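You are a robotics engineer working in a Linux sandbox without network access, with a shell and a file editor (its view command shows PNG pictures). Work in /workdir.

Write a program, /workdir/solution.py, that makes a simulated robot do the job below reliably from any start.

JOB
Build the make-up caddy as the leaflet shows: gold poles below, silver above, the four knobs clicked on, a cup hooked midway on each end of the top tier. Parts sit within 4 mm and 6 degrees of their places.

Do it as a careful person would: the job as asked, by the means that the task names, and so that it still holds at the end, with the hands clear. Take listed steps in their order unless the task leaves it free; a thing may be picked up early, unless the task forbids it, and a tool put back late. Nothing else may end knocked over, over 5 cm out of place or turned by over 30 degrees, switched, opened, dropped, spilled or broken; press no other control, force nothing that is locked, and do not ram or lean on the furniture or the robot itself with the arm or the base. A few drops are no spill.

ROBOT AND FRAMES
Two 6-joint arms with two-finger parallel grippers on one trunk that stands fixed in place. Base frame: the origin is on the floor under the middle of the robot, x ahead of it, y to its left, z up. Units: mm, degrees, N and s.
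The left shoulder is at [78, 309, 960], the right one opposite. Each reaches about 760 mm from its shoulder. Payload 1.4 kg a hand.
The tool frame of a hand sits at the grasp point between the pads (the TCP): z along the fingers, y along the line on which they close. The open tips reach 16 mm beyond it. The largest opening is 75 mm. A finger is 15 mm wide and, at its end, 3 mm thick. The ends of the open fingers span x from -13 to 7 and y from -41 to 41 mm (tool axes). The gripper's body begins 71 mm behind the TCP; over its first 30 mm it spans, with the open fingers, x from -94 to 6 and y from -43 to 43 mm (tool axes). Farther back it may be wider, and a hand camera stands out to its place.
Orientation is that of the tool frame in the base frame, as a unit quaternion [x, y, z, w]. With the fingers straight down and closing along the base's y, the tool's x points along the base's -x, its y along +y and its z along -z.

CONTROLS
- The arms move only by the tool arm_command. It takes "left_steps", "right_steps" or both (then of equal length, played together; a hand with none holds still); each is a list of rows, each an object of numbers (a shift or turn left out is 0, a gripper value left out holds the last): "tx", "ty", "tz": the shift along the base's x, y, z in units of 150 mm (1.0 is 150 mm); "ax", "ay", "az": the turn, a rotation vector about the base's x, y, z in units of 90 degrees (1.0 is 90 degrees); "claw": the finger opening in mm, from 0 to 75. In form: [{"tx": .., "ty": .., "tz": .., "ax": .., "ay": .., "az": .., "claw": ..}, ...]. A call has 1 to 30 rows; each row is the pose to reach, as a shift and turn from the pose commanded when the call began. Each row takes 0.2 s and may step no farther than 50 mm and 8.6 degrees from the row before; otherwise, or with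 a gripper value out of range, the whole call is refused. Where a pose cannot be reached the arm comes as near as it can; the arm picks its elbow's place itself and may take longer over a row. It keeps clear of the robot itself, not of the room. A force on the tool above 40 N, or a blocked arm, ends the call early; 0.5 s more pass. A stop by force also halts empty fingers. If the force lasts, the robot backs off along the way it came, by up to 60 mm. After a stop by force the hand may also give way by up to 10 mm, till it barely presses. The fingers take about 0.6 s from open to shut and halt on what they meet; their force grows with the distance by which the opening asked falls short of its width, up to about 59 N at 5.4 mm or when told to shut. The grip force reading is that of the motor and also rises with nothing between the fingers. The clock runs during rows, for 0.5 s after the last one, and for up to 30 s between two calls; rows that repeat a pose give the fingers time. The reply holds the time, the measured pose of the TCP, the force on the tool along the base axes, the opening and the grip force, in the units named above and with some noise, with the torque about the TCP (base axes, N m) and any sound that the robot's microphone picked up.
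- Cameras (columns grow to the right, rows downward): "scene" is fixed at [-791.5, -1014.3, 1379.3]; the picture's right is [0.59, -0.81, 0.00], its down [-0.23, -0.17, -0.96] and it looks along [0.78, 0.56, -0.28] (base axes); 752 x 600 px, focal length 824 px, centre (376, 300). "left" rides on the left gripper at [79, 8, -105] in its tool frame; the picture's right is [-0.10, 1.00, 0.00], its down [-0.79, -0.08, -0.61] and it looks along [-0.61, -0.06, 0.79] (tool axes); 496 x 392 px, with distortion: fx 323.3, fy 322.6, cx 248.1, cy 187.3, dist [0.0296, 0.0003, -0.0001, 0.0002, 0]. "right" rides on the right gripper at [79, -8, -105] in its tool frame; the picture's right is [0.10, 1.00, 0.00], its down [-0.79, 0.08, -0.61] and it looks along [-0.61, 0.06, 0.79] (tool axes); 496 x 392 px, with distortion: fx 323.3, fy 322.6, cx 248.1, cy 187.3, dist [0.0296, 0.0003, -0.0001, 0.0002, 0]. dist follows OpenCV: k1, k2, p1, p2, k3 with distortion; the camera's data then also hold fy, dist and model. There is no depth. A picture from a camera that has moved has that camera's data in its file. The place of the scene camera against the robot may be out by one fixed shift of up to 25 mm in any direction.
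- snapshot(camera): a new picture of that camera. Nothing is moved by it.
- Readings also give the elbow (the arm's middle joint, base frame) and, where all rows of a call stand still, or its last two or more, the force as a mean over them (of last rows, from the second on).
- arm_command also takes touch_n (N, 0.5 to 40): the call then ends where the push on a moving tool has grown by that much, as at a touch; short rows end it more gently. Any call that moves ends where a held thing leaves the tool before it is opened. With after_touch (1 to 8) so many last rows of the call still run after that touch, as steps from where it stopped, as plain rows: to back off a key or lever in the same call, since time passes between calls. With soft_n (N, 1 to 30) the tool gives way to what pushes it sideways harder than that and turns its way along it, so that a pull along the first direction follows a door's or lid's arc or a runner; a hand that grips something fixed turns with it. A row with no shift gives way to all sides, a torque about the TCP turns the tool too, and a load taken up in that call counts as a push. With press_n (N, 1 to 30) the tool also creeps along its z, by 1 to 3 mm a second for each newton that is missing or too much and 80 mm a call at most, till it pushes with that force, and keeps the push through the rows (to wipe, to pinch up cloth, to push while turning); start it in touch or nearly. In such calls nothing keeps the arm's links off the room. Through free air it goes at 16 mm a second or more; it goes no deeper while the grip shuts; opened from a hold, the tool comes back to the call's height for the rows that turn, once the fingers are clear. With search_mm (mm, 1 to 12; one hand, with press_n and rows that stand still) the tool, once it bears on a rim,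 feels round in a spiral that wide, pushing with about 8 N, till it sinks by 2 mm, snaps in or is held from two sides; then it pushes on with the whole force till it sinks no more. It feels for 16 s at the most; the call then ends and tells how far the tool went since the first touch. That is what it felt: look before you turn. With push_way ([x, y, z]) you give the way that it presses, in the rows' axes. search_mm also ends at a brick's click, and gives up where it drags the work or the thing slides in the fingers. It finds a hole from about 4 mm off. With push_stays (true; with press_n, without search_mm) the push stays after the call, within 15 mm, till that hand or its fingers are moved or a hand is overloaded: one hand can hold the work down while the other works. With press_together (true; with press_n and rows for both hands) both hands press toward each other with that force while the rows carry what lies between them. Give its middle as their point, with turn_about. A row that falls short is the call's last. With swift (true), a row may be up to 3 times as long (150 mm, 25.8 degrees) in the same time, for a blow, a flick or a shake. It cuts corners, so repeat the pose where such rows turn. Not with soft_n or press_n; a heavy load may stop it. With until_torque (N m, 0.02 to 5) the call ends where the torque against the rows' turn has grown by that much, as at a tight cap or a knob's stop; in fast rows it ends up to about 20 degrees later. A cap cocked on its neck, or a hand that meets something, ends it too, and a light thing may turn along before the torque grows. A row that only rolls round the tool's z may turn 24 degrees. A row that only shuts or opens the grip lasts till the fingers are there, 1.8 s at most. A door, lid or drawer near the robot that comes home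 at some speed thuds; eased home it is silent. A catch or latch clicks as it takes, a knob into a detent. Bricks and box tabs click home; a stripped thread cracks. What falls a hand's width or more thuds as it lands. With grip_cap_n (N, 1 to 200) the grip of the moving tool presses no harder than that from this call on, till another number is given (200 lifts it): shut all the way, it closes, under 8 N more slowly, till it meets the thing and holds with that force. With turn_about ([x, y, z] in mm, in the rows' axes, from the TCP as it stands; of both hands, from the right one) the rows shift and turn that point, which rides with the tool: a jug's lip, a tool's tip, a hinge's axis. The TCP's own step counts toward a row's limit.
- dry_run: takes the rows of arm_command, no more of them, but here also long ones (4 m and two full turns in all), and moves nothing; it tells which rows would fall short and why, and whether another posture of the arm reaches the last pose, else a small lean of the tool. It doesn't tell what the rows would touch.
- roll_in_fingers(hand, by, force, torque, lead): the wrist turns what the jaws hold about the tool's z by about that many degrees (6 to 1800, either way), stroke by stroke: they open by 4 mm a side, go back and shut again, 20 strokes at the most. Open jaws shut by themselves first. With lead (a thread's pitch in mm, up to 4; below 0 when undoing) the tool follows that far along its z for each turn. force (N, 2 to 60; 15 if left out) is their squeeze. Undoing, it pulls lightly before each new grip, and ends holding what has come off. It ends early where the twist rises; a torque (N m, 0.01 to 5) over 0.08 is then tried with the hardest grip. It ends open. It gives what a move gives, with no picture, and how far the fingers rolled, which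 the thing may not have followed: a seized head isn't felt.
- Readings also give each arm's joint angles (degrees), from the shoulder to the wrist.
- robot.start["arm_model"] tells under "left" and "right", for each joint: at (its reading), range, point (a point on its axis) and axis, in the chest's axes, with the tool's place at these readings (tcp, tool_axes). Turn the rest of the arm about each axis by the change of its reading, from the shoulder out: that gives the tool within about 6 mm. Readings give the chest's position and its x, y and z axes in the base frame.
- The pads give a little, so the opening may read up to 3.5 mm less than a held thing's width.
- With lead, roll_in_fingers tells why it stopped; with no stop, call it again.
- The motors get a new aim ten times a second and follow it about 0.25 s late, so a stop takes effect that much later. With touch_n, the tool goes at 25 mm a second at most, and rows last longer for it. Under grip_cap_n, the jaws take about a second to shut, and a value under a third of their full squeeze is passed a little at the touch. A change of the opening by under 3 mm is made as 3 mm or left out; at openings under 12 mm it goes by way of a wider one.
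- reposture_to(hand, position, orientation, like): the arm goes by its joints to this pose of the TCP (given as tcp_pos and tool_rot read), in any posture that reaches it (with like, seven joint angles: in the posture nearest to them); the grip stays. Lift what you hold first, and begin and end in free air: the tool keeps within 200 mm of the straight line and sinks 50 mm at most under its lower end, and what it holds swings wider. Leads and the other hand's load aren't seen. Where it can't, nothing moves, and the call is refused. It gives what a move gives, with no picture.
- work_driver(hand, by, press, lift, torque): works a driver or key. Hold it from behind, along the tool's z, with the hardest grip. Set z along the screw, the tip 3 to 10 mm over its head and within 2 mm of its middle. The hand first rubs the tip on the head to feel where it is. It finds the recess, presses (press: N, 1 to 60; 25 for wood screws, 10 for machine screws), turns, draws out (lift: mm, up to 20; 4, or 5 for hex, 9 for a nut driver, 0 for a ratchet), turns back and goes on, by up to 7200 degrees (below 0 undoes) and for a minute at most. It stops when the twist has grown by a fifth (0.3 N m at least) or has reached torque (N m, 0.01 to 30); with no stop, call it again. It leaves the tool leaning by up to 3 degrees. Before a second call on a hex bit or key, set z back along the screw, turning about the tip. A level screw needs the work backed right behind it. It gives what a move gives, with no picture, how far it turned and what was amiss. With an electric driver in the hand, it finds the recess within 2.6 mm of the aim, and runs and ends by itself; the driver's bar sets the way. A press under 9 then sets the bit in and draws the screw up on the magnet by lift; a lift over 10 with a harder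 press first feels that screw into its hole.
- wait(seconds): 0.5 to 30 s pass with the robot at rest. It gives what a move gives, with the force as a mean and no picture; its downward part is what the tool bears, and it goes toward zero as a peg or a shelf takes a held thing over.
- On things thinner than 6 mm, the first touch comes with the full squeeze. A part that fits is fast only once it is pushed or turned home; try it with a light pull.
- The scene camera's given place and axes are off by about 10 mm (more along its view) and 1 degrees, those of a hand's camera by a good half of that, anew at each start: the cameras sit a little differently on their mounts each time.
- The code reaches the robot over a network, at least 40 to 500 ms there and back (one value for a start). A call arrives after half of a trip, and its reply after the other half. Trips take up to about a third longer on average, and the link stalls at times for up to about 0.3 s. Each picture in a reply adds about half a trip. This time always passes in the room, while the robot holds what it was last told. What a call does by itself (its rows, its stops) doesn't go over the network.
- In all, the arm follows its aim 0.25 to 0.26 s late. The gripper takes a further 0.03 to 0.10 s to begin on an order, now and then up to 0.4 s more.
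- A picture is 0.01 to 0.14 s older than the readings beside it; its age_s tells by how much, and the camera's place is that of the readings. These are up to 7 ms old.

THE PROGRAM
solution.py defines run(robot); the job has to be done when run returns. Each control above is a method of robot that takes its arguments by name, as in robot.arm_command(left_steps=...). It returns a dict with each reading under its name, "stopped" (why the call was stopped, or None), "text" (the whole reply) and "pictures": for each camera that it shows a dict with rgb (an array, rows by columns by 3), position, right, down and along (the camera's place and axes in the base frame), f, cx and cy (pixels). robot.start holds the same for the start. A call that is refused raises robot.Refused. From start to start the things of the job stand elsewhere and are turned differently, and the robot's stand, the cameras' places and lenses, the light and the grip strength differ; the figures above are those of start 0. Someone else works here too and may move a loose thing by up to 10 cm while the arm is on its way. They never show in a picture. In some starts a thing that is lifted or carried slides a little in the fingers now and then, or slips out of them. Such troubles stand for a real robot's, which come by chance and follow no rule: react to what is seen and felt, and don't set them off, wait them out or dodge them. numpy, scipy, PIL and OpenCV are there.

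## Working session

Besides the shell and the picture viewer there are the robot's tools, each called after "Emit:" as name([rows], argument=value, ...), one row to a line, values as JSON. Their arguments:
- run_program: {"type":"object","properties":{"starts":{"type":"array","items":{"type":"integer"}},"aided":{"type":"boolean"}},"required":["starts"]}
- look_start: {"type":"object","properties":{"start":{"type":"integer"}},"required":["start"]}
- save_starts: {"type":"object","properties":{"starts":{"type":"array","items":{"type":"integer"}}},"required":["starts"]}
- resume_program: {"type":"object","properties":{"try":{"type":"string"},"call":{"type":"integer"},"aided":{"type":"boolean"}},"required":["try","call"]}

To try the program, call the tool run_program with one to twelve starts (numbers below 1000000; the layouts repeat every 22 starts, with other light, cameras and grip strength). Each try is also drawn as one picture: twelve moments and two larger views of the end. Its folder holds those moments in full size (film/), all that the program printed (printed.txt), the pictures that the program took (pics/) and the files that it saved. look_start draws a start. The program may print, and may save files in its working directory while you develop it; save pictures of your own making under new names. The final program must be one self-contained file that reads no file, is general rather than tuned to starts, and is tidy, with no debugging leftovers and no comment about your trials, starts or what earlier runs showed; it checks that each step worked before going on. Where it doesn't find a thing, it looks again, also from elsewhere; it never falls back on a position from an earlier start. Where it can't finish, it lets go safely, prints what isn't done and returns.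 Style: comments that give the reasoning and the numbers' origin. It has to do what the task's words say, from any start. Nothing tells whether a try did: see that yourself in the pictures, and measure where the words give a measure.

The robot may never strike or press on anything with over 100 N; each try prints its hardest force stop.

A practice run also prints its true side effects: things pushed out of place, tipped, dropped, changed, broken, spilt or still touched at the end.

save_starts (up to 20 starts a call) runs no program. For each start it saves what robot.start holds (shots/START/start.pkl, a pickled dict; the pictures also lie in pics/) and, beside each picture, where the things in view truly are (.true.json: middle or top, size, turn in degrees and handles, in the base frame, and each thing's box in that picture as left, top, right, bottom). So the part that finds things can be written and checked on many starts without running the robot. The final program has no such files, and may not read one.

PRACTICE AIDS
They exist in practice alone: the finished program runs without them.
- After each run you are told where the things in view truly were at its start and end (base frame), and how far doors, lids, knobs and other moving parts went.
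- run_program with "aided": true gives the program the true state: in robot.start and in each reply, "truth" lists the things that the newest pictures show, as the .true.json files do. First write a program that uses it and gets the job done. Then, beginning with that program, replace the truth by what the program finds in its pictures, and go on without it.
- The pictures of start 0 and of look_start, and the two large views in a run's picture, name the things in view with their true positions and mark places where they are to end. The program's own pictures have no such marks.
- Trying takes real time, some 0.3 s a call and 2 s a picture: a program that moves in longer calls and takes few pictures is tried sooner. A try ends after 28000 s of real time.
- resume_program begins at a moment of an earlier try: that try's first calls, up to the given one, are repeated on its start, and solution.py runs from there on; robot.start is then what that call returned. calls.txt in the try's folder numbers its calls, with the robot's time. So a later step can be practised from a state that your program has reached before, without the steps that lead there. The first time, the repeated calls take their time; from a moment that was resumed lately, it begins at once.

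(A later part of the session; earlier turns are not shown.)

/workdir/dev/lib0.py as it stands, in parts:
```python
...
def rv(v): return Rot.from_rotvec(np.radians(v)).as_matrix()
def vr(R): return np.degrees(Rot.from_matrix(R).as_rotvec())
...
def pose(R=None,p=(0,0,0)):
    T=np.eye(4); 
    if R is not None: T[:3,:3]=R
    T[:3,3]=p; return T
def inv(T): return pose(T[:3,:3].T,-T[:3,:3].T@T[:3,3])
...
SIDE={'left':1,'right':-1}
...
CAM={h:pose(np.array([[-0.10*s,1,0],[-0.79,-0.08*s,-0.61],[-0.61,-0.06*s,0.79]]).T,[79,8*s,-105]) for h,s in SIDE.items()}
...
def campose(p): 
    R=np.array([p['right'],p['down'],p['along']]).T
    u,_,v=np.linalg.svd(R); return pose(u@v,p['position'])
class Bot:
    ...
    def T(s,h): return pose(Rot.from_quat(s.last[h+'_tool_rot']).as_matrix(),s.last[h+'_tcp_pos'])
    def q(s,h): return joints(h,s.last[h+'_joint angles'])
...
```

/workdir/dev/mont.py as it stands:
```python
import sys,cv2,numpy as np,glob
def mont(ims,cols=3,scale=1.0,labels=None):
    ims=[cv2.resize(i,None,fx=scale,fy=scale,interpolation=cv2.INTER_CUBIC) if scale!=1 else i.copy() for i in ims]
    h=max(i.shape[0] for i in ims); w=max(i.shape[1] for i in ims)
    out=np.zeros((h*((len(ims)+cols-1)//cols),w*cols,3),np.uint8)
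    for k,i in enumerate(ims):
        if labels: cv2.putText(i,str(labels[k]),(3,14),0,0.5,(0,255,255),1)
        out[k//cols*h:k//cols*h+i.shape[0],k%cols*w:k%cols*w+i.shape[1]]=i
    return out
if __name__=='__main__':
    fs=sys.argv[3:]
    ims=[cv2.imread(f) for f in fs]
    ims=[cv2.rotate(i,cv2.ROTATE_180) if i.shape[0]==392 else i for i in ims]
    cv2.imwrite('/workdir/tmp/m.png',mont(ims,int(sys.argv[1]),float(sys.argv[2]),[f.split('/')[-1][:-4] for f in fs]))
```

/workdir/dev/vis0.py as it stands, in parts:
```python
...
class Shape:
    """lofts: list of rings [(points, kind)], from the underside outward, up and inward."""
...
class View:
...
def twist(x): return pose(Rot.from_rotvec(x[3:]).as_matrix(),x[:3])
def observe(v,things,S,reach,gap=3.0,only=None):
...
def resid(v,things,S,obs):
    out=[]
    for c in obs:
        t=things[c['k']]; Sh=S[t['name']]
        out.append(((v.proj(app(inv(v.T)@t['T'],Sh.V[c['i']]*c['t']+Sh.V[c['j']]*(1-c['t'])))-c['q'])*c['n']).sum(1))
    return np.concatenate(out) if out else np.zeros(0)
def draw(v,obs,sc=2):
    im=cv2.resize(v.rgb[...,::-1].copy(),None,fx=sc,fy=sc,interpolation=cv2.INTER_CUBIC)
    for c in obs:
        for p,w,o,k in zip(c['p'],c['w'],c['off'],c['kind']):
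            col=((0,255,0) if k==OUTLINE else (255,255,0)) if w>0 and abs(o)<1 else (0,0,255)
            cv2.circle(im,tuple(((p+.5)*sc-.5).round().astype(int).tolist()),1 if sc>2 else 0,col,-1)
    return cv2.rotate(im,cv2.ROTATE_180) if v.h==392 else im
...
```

```bash
cd /workdir; tail -qn1 runs/006_*/log.txt; cat runs/006_start1/log.txt runs/006_start8/log.txt; python3 dev/mont.py 6 0.66 $(ls runs/006_start17/pics/*.png | grep -v 000_ | grep -v scene| head -24)
```

```text
1798152416.050585 1798152535.1286228
1798152355.3045056 1798152480.1988819
1798152356.4756746 1798152501.9446497
1798152417.4667468 1798152527.7360253
1798152418.081679 1798152548.9872832
1798152478.4690552 1798152572.5739594
1798152481.5083153 1798152571.9637518
1798152356.0418432 1798152489.6251073
1798152413.0435994 1798152518.9444106
1798152355.6694226 1798152467.2463224
err [ 3.1 -4.  -1.3]
0
[[ 1.   2.1  2.2  2.5  2.   0.6 -0.9 -1.7 -3.4 -4.4 -3.8 -2. ]
 [ 0.9  0.9  1.   2.6  2.   2.4  2.3  2.   2.5  2.2  2.8  2.3]
 [ 0.  -0.2  0.   0.4 -0.5 -2.5 -2.9 -2.  -1.8 -2.  -1.2  0.7]]
1
[[-0.7 -0.5 -0.4 -0.6 -0.6 -0.6 -0.5 -1.7 -1.6 -1.8 -1.7 -1.2]
 [ 3.8  5.5  5.5  6.8  6.8  5.7  3.9  3.8  2.3  1.1  1.7  2.7]
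 [ 2.   2.1  2.2  2.   2.   2.   2.   0.5  0.3  0.3  0.1  0.4]]
2
[[-1.2 -1.2 -1.2 -0.9 -0.9 -0.7 -1.1 -1.1 -1.  -1.9 -1.8  0.7]
 [ 2.7  2.7  3.5  1.9  2.5  3.1  2.9  2.9  3.   3.   3.2  3.3]
 [ 0.3  0.6  1.3  2.8  2.7  2.4  1.5  0.9  0.4 -2.5 -2.5 -0.4]]
1798152416.050585 1798152535.1286228
err [3.9 1.1 3.3]
0
[[-0.3 -0.4 -0.4 -0.4 -1.2 -2.4 -3.4 -4.4 -5.4 -6.  -5.5 -5.3]
 [ 0.4  0.5  0.5  0.4  0.7  1.1  0.7  0.2  0.7  1.5  0.8  1.3]
 [-0.7 -0.9 -0.9 -1.5 -2.8 -4.8 -5.6 -5.9 -6.  -5.2 -5.3 -5.4]]
1
[[-5.3 -5.4 -5.4 -5.  -5.  -4.8 -5.1 -5.1 -5.  -4.7 -4.7 -4.5]
 [ 1.3  2.1  2.5  3.   3.   1.6  0.9  0.4 -0.3 -1.4 -1.4 -0. ]
 [-5.3 -5.4 -5.4 -5.4 -5.4 -5.  -5.2 -5.2 -5.1 -4.7 -4.7 -4.7]]
2
[[-4.6 -3.8 -2.9 -2.8 -2.8 -3.7 -5.1 -5.2 -5.  -5.6 -5.1 -4.4]
 [-0.1 -0.2 -0.1  0.1  0.1 -0.4 -0.4 -0.3 -0.3 -0.2  0.2 -0.5]
 [-4.4 -3.2 -1.8 -0.9 -0.9 -2.  -3.8 -4.3 -5.3 -6.8 -6.6 -5.3]]
1798152355.6694226 1798152467.2463224
```

View /workdir/tmp/m.png

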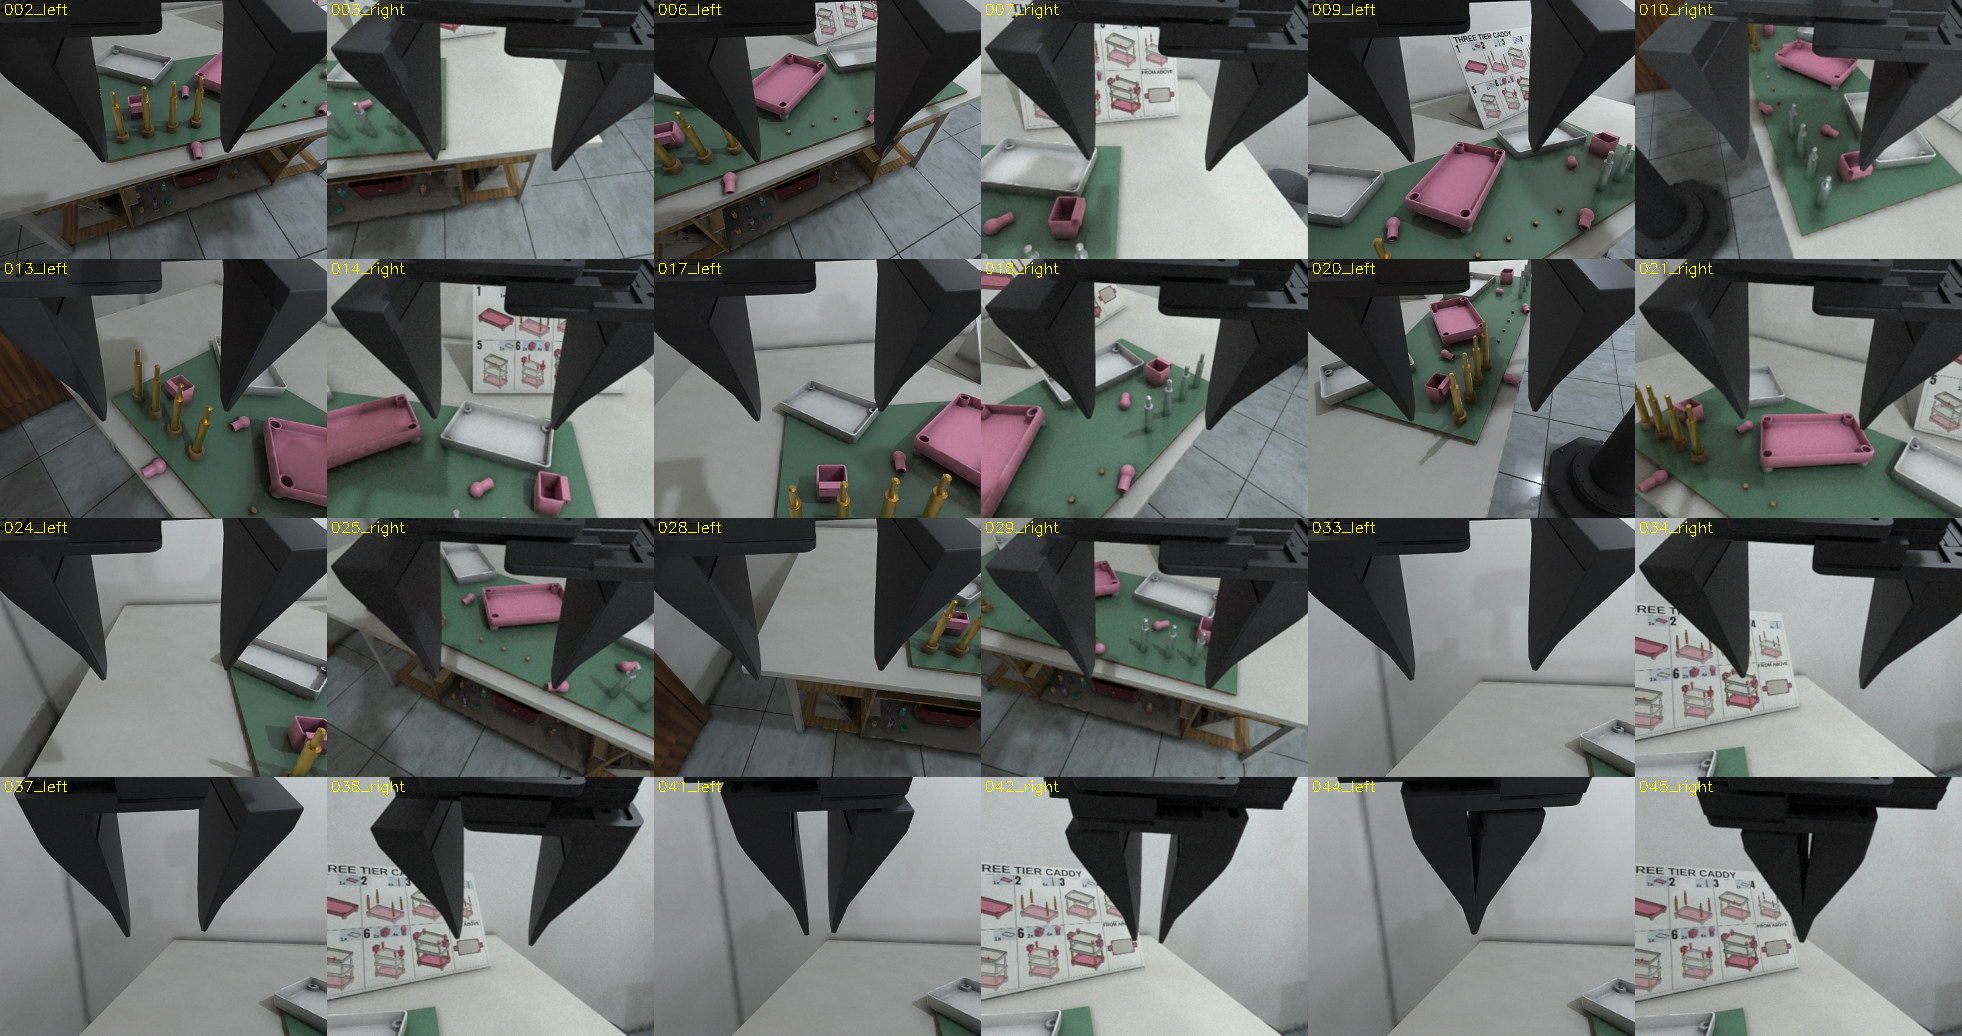

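```bash
cd /workdir; python3 - <<'EOF'
import sys; sys.path.insert(0,'dev')
from vis0 import *
from mont import mont
log=pickle.load(open('runs/006_start17/log.pkl','rb'))
ims=[]
for p in log:
    if p['tag'] in('finger75','finger14') and p['cam']=='left':
        i=cv2.rotate(p['rgb'][...,::-1].copy(),cv2.ROTATE_180)[:260]; i=(255*(i/255.)**.5).astype(np.uint8)
        ims.append(i if p['tag']=='finger75' else i[:,90:400]); print(p['read']['left_gripper_width'])
a=cv2.resize(np.hstack(ims),None,fx=2.2,fy=2.2,interpolation=cv2.INTER_CUBIC)
s=cv2.imread('shots/13/pics/000_scene.png')[250:510,110:400]; s2=cv2.imread('shots/16/pics/000_scene.png')[70:270,90:300]; s3=cv2.imread('shots/12/pics/000_scene.png')[70:280,400:700]
b=np.hstack([cv2.resize((255*(x/255.)**.5).astype(np.uint8),(int(x.shape[1]*480/x.shape[0]),480),interpolation=cv2.INTER_CUBIC) for x in (s,s2,s3)])
cv2.imwrite('tmp/m.png',mont([a,b],1)[:572+480])
EOF
```

```text
75.0
14.0
```

View /workdir/tmp/m.png

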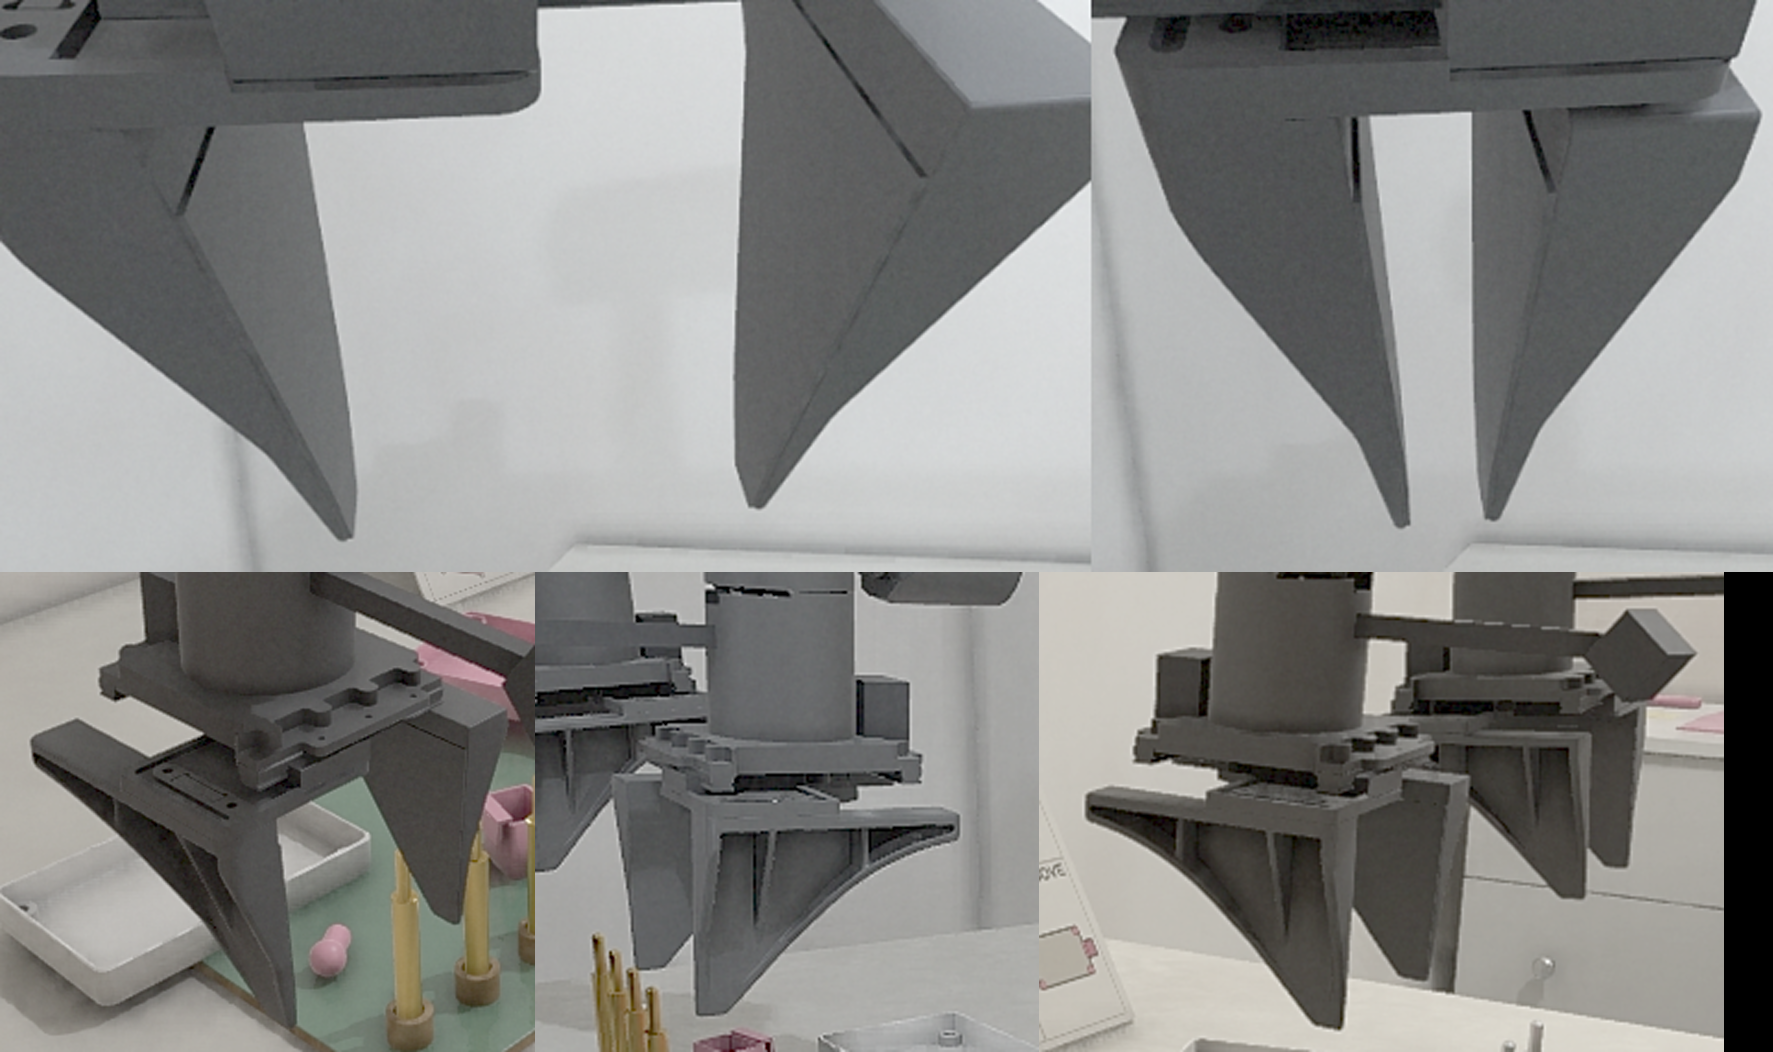

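```bash
cd /workdir/dev; cat > t4.py <<'EOF'
from vis0 import *
from mont import mont
import glob
# rings: z, xf, xb, yin, yout
F=np.array([[16,6,-2,0,2.5],[0,6,-12,0,5],[-45,6.5,-45,1,18],[-62,6.5,-65,2,21]],float)
def finger(F,s):
    rings=[np.array([[xf,s*yo,z],[xb,s*yo,z],[xb,s*yi,z],[xf,s*yi,z]])[::s] for z,xf,xb,yi,yo in F[::-1]]
    cap=lambda r:r.mean(0)+1e-3*(r-r.mean(0))
    return Shape([[(r,0) for r in [cap(rings[0])]+rings+[cap(rings[-1])]]])
def sh(F): return {'f1':finger(F,1),'f-1':finger(F,-1)}
G=[]
for d in sorted(glob.glob('/workdir/runs/006_*')):
    log=pickle.load(open(d+'/log.pkl','rb'))
    for h in SIDE:
        vs=[]
        for p in log:
            if p['cam']==h and p['tag'] in('finger75','finger45','finger14'):
                v=View(p); v.dark[:]=False; v.dark[320:]=True; w=p['read'][h+'_gripper_width']; v.th=[dict(name='f%d'%s,T=pose(None,[0,s*w/2,0])) for s in(1,-1)]; vs.append(v)
        G.append(dict(h=h,vs=vs,x=np.zeros(6),d=d[-2:]))
import vis0
def meas(v,p,n,kind,name,reach):
    s=np.arange(-reach-2,reach+2.01,.5,dtype=np.float32); q=(p[:,None]+s[None,:,None]*n[:,None]).astype(np.float32)
    prof=cv2.remap(cv2.GaussianBlur(v.I.mean(2),(0,0),.7),q[...,0],q[...,1],cv2.INTER_LINEAR,borderMode=cv2.BORDER_REPLICATE)
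    st=(prof[:,4:]-prof[:,:-4]+prof[:,3:-1]-prof[:,1:-3])*(prof[:,:-4]<110); s=s[2:-2]
    k=(st[:,1:-1]*np.exp(-.5*(s[1:-1]/reach)**2)).argmax(1)+1; r=np.arange(len(k)); a,b,c=st[r,k-1],st[r,k],st[r,k+1]
    return s[k]+np.clip(.25*(a-c)/np.minimum(a-2*b+c,-1e-9),-.5,.5),(b>30)*1.
vis0.measure=meas
free=[(i,j) for i in range(3) for j in range(5) if (i,j) not in((0,0),(2,0))]
for stage,reach in enumerate([25,15,10,6,4,3,2,2]):
    S=sh(F)
    for g in G:
        for v in g['vs']: v.T=CAM[g['h']]@twist(g['x']); v.obs=observe(v,v.th,S,reach)
    for it in range(3):
        S=sh(F); Sd=[]
        for ij in free: F2=F.copy(); F2[ij]+=.05; Sd.append(sh(F2))
        n=len(free); H=np.eye(n+6*len(G))*0; b=np.zeros(len(H)); H[range(n),range(n)]=1 if stage>1 else 1e3; R=[]
        for k,g in enumerate(G):
            cols=list(range(n))+list(range(n+6*k,n+6*k+6))
            for v in g['vs']:
                v.T=CAM[g['h']]@twist(g['x']); r=resid(v,v.th,S,v.obs); J=[(resid(v,v.th,s,v.obs)-r)/.05 for s in Sd]
                for a in range(6):
                    x=g['x'].copy(); e=.1 if a<3 else 5e-4; x[a]+=e; v.T=CAM[g['h']]@twist(x); J.append((resid(v,v.th,S,v.obs)-r)/e)
                J=np.array(J).T; w=np.concatenate([c['w'] for c in v.obs])/(1+(r/max(.4,reach/5))**2); R.append(r[w>.02])
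                H[np.ix_(cols,cols)]+=J.T@(J*w[:,None]); b[cols]+=J.T@(w*r)
            W=np.array([1/4**2]*3+[1/.006**2]*3)*2; ii=cols[n:]; H[ii,ii]+=W; b[ii]+=W*g['x']
        x=-np.linalg.solve(H,b)
        for k,ij in enumerate(free): F[ij]+=x[k]
        for k,g in enumerate(G): g['x']+=x[n+6*k:n+6*k+6]
    print(reach,np.median(abs(np.concatenate(R))).round(3))
print(F)
X=np.array([np.r_[CAM[g['h']][:3,:3]@g['x'][:3],np.degrees(CAM[g['h']][:3,:3]@g['x'][3:])] for g in G]); print(X[0::2].mean(0),X[1::2].mean(0),X.std(0),np.linalg.norm(X[:,:3],axis=1))
ims=[]
for g in (G[4],G[9],G[12]):
    v=g['vs'][0]; v.T=CAM[g['h']]@twist(g['x']); ims.append(draw(v,observe(v,v.th,sh(F),2),3)[:800,100:1400])
cv2.imwrite('/workdir/tmp/m.png',mont([cv2.resize(i,None,fx=.5,fy=.5,interpolation=cv2.INTER_AREA) for i in ims],3))
EOF
OMP_NUM_THREADS=1 python3 t4.py
```

```text
25 1.229
15 0.986
10 0.369
6 0.253
4 0.183
3 0.167
2 0.155
2 0.151
[[ 16.    -0.08 -13.01  -0.11   2.72]
 [-10.34  -0.38 -36.1    0.79   7.54]
 [-45.    -0.69 -68.66   3.3   22.27]
 [-62.     6.5  -65.     2.    21.  ]]
[-5.68  0.52  1.49  0.1  -0.04 -0.34] [-7.44  1.07  1.2  -0.02 -0.03  0.01] [4.61 2.73 6.71 0.45 0.28 0.35] [13.71 10.96 10.31 13.99  8.34  8.23  5.28 13.89 11.09 11.35 11.96  7.31  7.25  8.97  2.78 10.58 20.16  9.27 11.33  9.8 ]
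```

```bash
cd /workdir/dev; sed -i 's/^F=np.array.*/F=np.array([[16,6.5,-6.5,0,2.7],[-10.3,6.2,-29.5,.8,7.5],[-45,5.9,-62,3.3,22.3],[-62,6,-75,4,25]],float)/; s/not in((0,0),(2,0))/not in((0,0),(2,0),(0,1))/' t4.py; OMP_NUM_THREADS=1 python3 t4.py | tail -n6
```

```text
2 0.178
[[ 16.     6.5   -7.21  -0.22   2.44]
 [ -9.38   5.37 -30.49   0.83   7.6 ]
 [-45.     5.01 -63.66   3.3   22.7 ]
 [-62.     6.   -75.     4.    25.  ]]
[-0.16  0.58  2.24  0.13  0.14 -0.33] [-1.93  0.98  1.9  -0.07  0.16  0.  ] [4.6  2.75 6.74 0.46 0.27 0.34] [ 9.85  6.16 12.41  9.61  7.32  5.66  2.94 12.    7.97  6.37 11.03  6.    8.27  7.    7.35 10.42 17.43  7.46  6.11  6.58]
```

View /workdir/tmp/m.png

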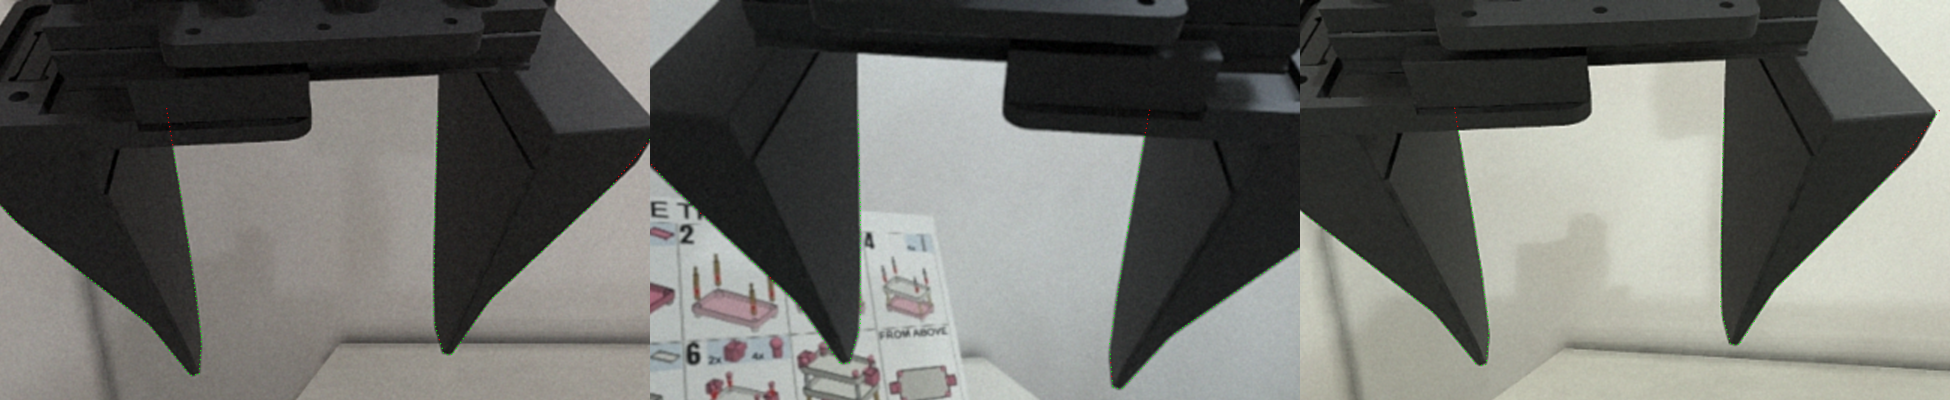

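```bash
cd /workdir
python3 - <<'EOF'
import sys,glob; sys.path.insert(0,'dev')
from vis0 import *
for h in SIDE:
    X=[]
    for d in sorted(glob.glob('runs/004_*')+glob.glob('runs/006_*')):
        x=[]
        for p in pickle.load(open(d+'/log.pkl','rb')):
            if p['cam']==h:
                T=pose(Rot.from_quat(p['read'][h+'_tool_rot']).as_matrix(),p['read'][h+'_tcp_pos']); C=inv(T)@campose(p); x.append(np.r_[C[:3,3],vr(C[:3,:3]@CAM[h][:3,:3].T)])
        X.append(np.r_[np.mean(x,0),np.std(x,0)])
    X=np.array(X); print(h,X.mean(0),X[:,:6].std(0)); print(np.round(rv(X.mean(0)[3:6])@CAM[h][:3,:3],4).T.tolist())
# platform corners from scene pictures
def ray(s,uv):
    p=pickle.load(open(f'shots/{s}/start.pkl','rb'))['pictures']['scene']; v=View(p); return v.T[:3,3],v.T[:3,:3]@v.ray(uv)
def tri(L):
    A=0;b=0
    for o,d in L: d=d/np.linalg.norm(d); M=np.eye(3)-np.outer(d,d); A=A+M; b=b+M@o
    return np.linalg.solve(A,b)
print('front right top',tri([ray(0,(431,420)),ray(9,(1178-752,420)),ray(14,(266,998-600)),ray(18,(297,1061-600)),ray(10,(254,1021-600)),ray(2,(176,1052-600))]))
print('front right bottom',tri([ray(0,(431,462)),ray(9,(1178-752,468)),ray(14,(266,1046-600)),ray(18,(296,1102-600)),ray(10,(254,1066-600)),ray(2,(175,1088-600))]))
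print('leaflet bottom right',tri([ray(1,(1457-752,437)),ray(9,(1484-752,398)),ray(10,(714,1021-600)),ray(12,(442,266)),ray(16,(707,468)),ray(17,(1470-752,492))]))
for s,uv in ((1,(1457-752,437)),(9,(1484-752,398)),(12,(442,266)),(12,(267,328)),(17,(1470-752,492)),(17,(1218-752,377)),(9,(1264-752,325))):
    o,d=ray(s,uv); print(s,o+d*(745-o[2])/d[2])
EOF
```

```text
left [  79.64    7.56 -104.29    0.03   -0.07   -0.11    0.36    0.38    0.26    0.05    0.05    0.05] [0.54 0.5  0.2  0.04 0.03 0.04]
[[-0.0977, 0.9952, -0.0002], [-0.787, -0.0774, -0.6121], [-0.6092, -0.0596, 0.7908]]
right [  79.28   -7.81 -104.63   -0.06   -0.07    0.13    0.2     0.19    0.18    0.05    0.05    0.05] [0.13 0.13 0.07 0.04 0.03 0.05]
[[0.0974, 0.9952, -0.0002], [-0.787, 0.0769, -0.6122], [-0.6093, 0.0598, 0.7907]]
front right top [ 170.79 -419.58  853.73]
front right bottom [ 164.85 -423.87  796.4 ]
leaflet bottom right [ 832.99 -630.38  722.91]
1 [ 799.02 -638.44  745.  ]
9 [ 719.33 -706.36  745.  ]
12 [ 772.33 -484.05  745.  ]
12 [818.59 -59.81 745.  ]
17 [ 905.53 -596.3   745.  ]
17 [ 829.46 -176.77  745.  ]
9 [ 753.33 -256.01  745.  ]
```

```bash
cd /workdir; ls; ls dev runs; cat dev/lib0.py
```

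```text
dev
pics
runs
shots
solution.py
start0
tmp
dev:
__pycache__
ba.py
crop.py
lib0.py
mont.py
t1.py
t2.py
t3.py
t4.py
vis0.py

runs:
002_start1
003_start0
004_start0
004_start19
005_start12
005_start18
005_start2
005_start9
006_start1
006_start10
006_start11
006_start16
006_start17
006_start2
006_start3
006_start6
006_start7
006_start8
import numpy as np, math, pickle, time, json
from scipy.spatial.transform import Rotation as Rot
import cv2
def rv(v): return Rot.from_rotvec(np.radians(v)).as_matrix()
def vr(R): return np.degrees(Rot.from_matrix(R).as_rotvec())
def Rx(a): return rv([a,0,0])
def Ry(a): return rv([0,a,0])
def Rz(a): return rv([0,0,a])
def pose(R=None,p=(0,0,0)):
    T=np.eye(4); 
    if R is not None: T[:3,:3]=R
    T[:3,3]=p; return T
def inv(T): return pose(T[:3,:3].T,-T[:3,:3].T@T[:3,3])
def app(T,P): return np.asarray(P,float)@T[:3,:3].T+T[:3,3]
DOWN=np.diag([-1.,1,-1])
def toolR(az,tilt,roll=0): return Rz(az)@Ry(-tilt)@Rz(roll)@DOWN
SIDE={'left':1,'right':-1}
L1,L2,OFF,L3,L4=264.0,252.24,13.76,74.0,166.3
LO=np.array([-148,-88,2,-88,-88,-118.]);HI=np.array([148,118,175,88,88,118.])
def fk(hand,q):
    # q: yaw(ccw), shoulder, elbow, pitch, side, roll(ccw from above)
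    R=Rz(q[0]); p=np.array([60,300*SIDE[hand],960.])+R@[20,0,0]
    p=p+R@Ry(q[1])@[0,0,L1]
    p=p+R@Ry(q[1]+q[2]-OFF)@[0,0,L2]
    R=R@Ry(q[1]+q[2]+q[3]-180); p=p+R@[0,0,-L3]
    R=R@Rx(q[4]); p=p+R@[0,0,-L4]
    R=R@Rz(q[5])@DOWN; return pose(R,p+44*R[:,0])
def joints(hand,j):
    s=SIDE[hand]
    return np.array([-s*j[0],j[1],j[3],j[4],s*(j[5]-90),s*j[6]])
def ik(hand,T):
    z=T[:3,2]; W=T[:3,3]-L4*z-44*T[:3,0]-[60,300*SIDE[hand],960.]
    yaw=math.degrees(math.atan2(W[1],W[0]))
    M=Rz(-yaw)@T[:3,:3]@DOWN
    a,b,c=Rot.from_matrix(M).as_euler('YXZ',degrees=True)
    r=math.hypot(W[0],W[1])-20+L3*math.sin(math.radians(a)); h=W[2]+L3*math.cos(math.radians(a))
    d=math.hypot(r,h)
    if d>=L1+L2: return None
    e=math.degrees(math.acos((d*d-L1*L1-L2*L2)/(2*L1*L2)))
    s=math.degrees(math.atan2(r,h))-math.degrees(math.atan2(L2*math.sin(math.radians(e)),L1+L2*math.cos(math.radians(e))))
    return np.array([yaw,s,e+OFF,a+180-s-e-OFF,b,c])
def margin(hand,T):
    q=ik(hand,T)
    if q is None: return -99
    return min((q-LO).min(),(HI-q).min(),q[2]-OFF-10)
CAM={h:pose(np.array([[-0.10*s,1,0],[-0.79,-0.08*s,-0.61],[-0.61,-0.06*s,0.79]]).T,[79,8*s,-105]) for h,s in SIDE.items()}
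for h in CAM:
    u,_,v=np.linalg.svd(CAM[h][:3,:3]); CAM[h][:3,:3]=u@v
def campose(p): 
    R=np.array([p['right'],p['down'],p['along']]).T
    u,_,v=np.linalg.svd(R); return pose(u@v,p['position'])
class Bot:
    def __init__(s,robot):
        s.r=robot; s.last=robot.start; s.log=[]; s.truth=robot.start.get('truth')
    def T(s,h): return pose(Rot.from_quat(s.last[h+'_tool_rot']).as_matrix(),s.last[h+'_tcp_pos'])
    def q(s,h): return joints(h,s.last[h+'_joint angles'])
    def call(s,name,**k):
        r=getattr(s.r,name)(**k)
        if 'left_tcp_pos' in r: s.last=r
        if 'truth' in r: s.truth=r['truth']
        if r.get('stopped'): print('  stopped:',r['stopped'])
        return r
    def rows(s,T0,Ts,claw=None):
        out=[]
        for T in Ts:
            d=(T[:3,3]-T0[:3,3])/150; a=vr(T[:3,:3]@T0[:3,:3].T)/90
            row=dict(zip(('tx','ty','tz','ax','ay','az'),map(float,[*d,*a])))
            if claw is not None: row['claw']=claw
            out.append(row)
        return out
    def line(s,h,T,step=40,claw=None,hold=0,**k):
        T0=s.T(h); d=T[:3,3]-T0[:3,3]; a=vr(T[:3,:3]@T0[:3,:3].T)
        n=int(max(1,math.ceil(np.linalg.norm(d)/step),math.ceil(np.linalg.norm(a)/8)))
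        Ts=[pose(rv(a*i/n)@T0[:3,:3],T0[:3,3]+d*i/n) for i in range(1,n+1)]+[T]*hold
        return s.call('arm_command',**{h+'_steps':s.rows(T0,Ts,claw)},**k)
    def jmove(s,h,T,claw=None):
        q1=ik(h,T); T0=s.T(h); q0=ik(h,T0)
        n=1
        while True:
            Ts=[fk(h,q0+(q1-q0)*i/n) for i in range(n+1)]
            if all(np.linalg.norm(A[:3,3]-B[:3,3])<48 and np.linalg.norm(vr(A[:3,:3]@B[:3,:3].T))<8.3 for A,B in zip(Ts,Ts[1:])): break
            n+=1
        for i in range(0,n,20):
            r=s.call('arm_command',**{h+'_steps':s.rows(Ts[i],Ts[i+1:i+21],claw)})
        return r
    def snap(s,cam,tag=''):
        r=s.call('snapshot',camera=cam); p=dict(r['pictures'][cam])
        p['cam']=cam; p['tag']=tag; p['truth']=r.get('truth'); p['read']={k:v for k,v in s.last.items() if k not in('pictures','text','truth','arm_model')}
        s.log.append(p); return p
    def save(s): pickle.dump(s.log,open('log.pkl','wb'))
    def things(s,name): return [t for t in s.truth if name in t['name']]
def view(h,target,dist,az,tilt,roll,px=(0,-0.15)):
    R=toolR(az,tilt,roll); Rc=R@CAM[h][:3,:3]
    ray=np.array([px[0],px[1],1.]); ray/=np.linalg.norm(ray)
    c=np.array(target)-dist*Rc@ray
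    return pose(R,c-R@CAM[h][:3,3])
np.set_printoptions(precision=2,suppress=True,linewidth=200)
def quiet():
    import sys; sys.stdout=open('log.txt','w',buffering=1)
```

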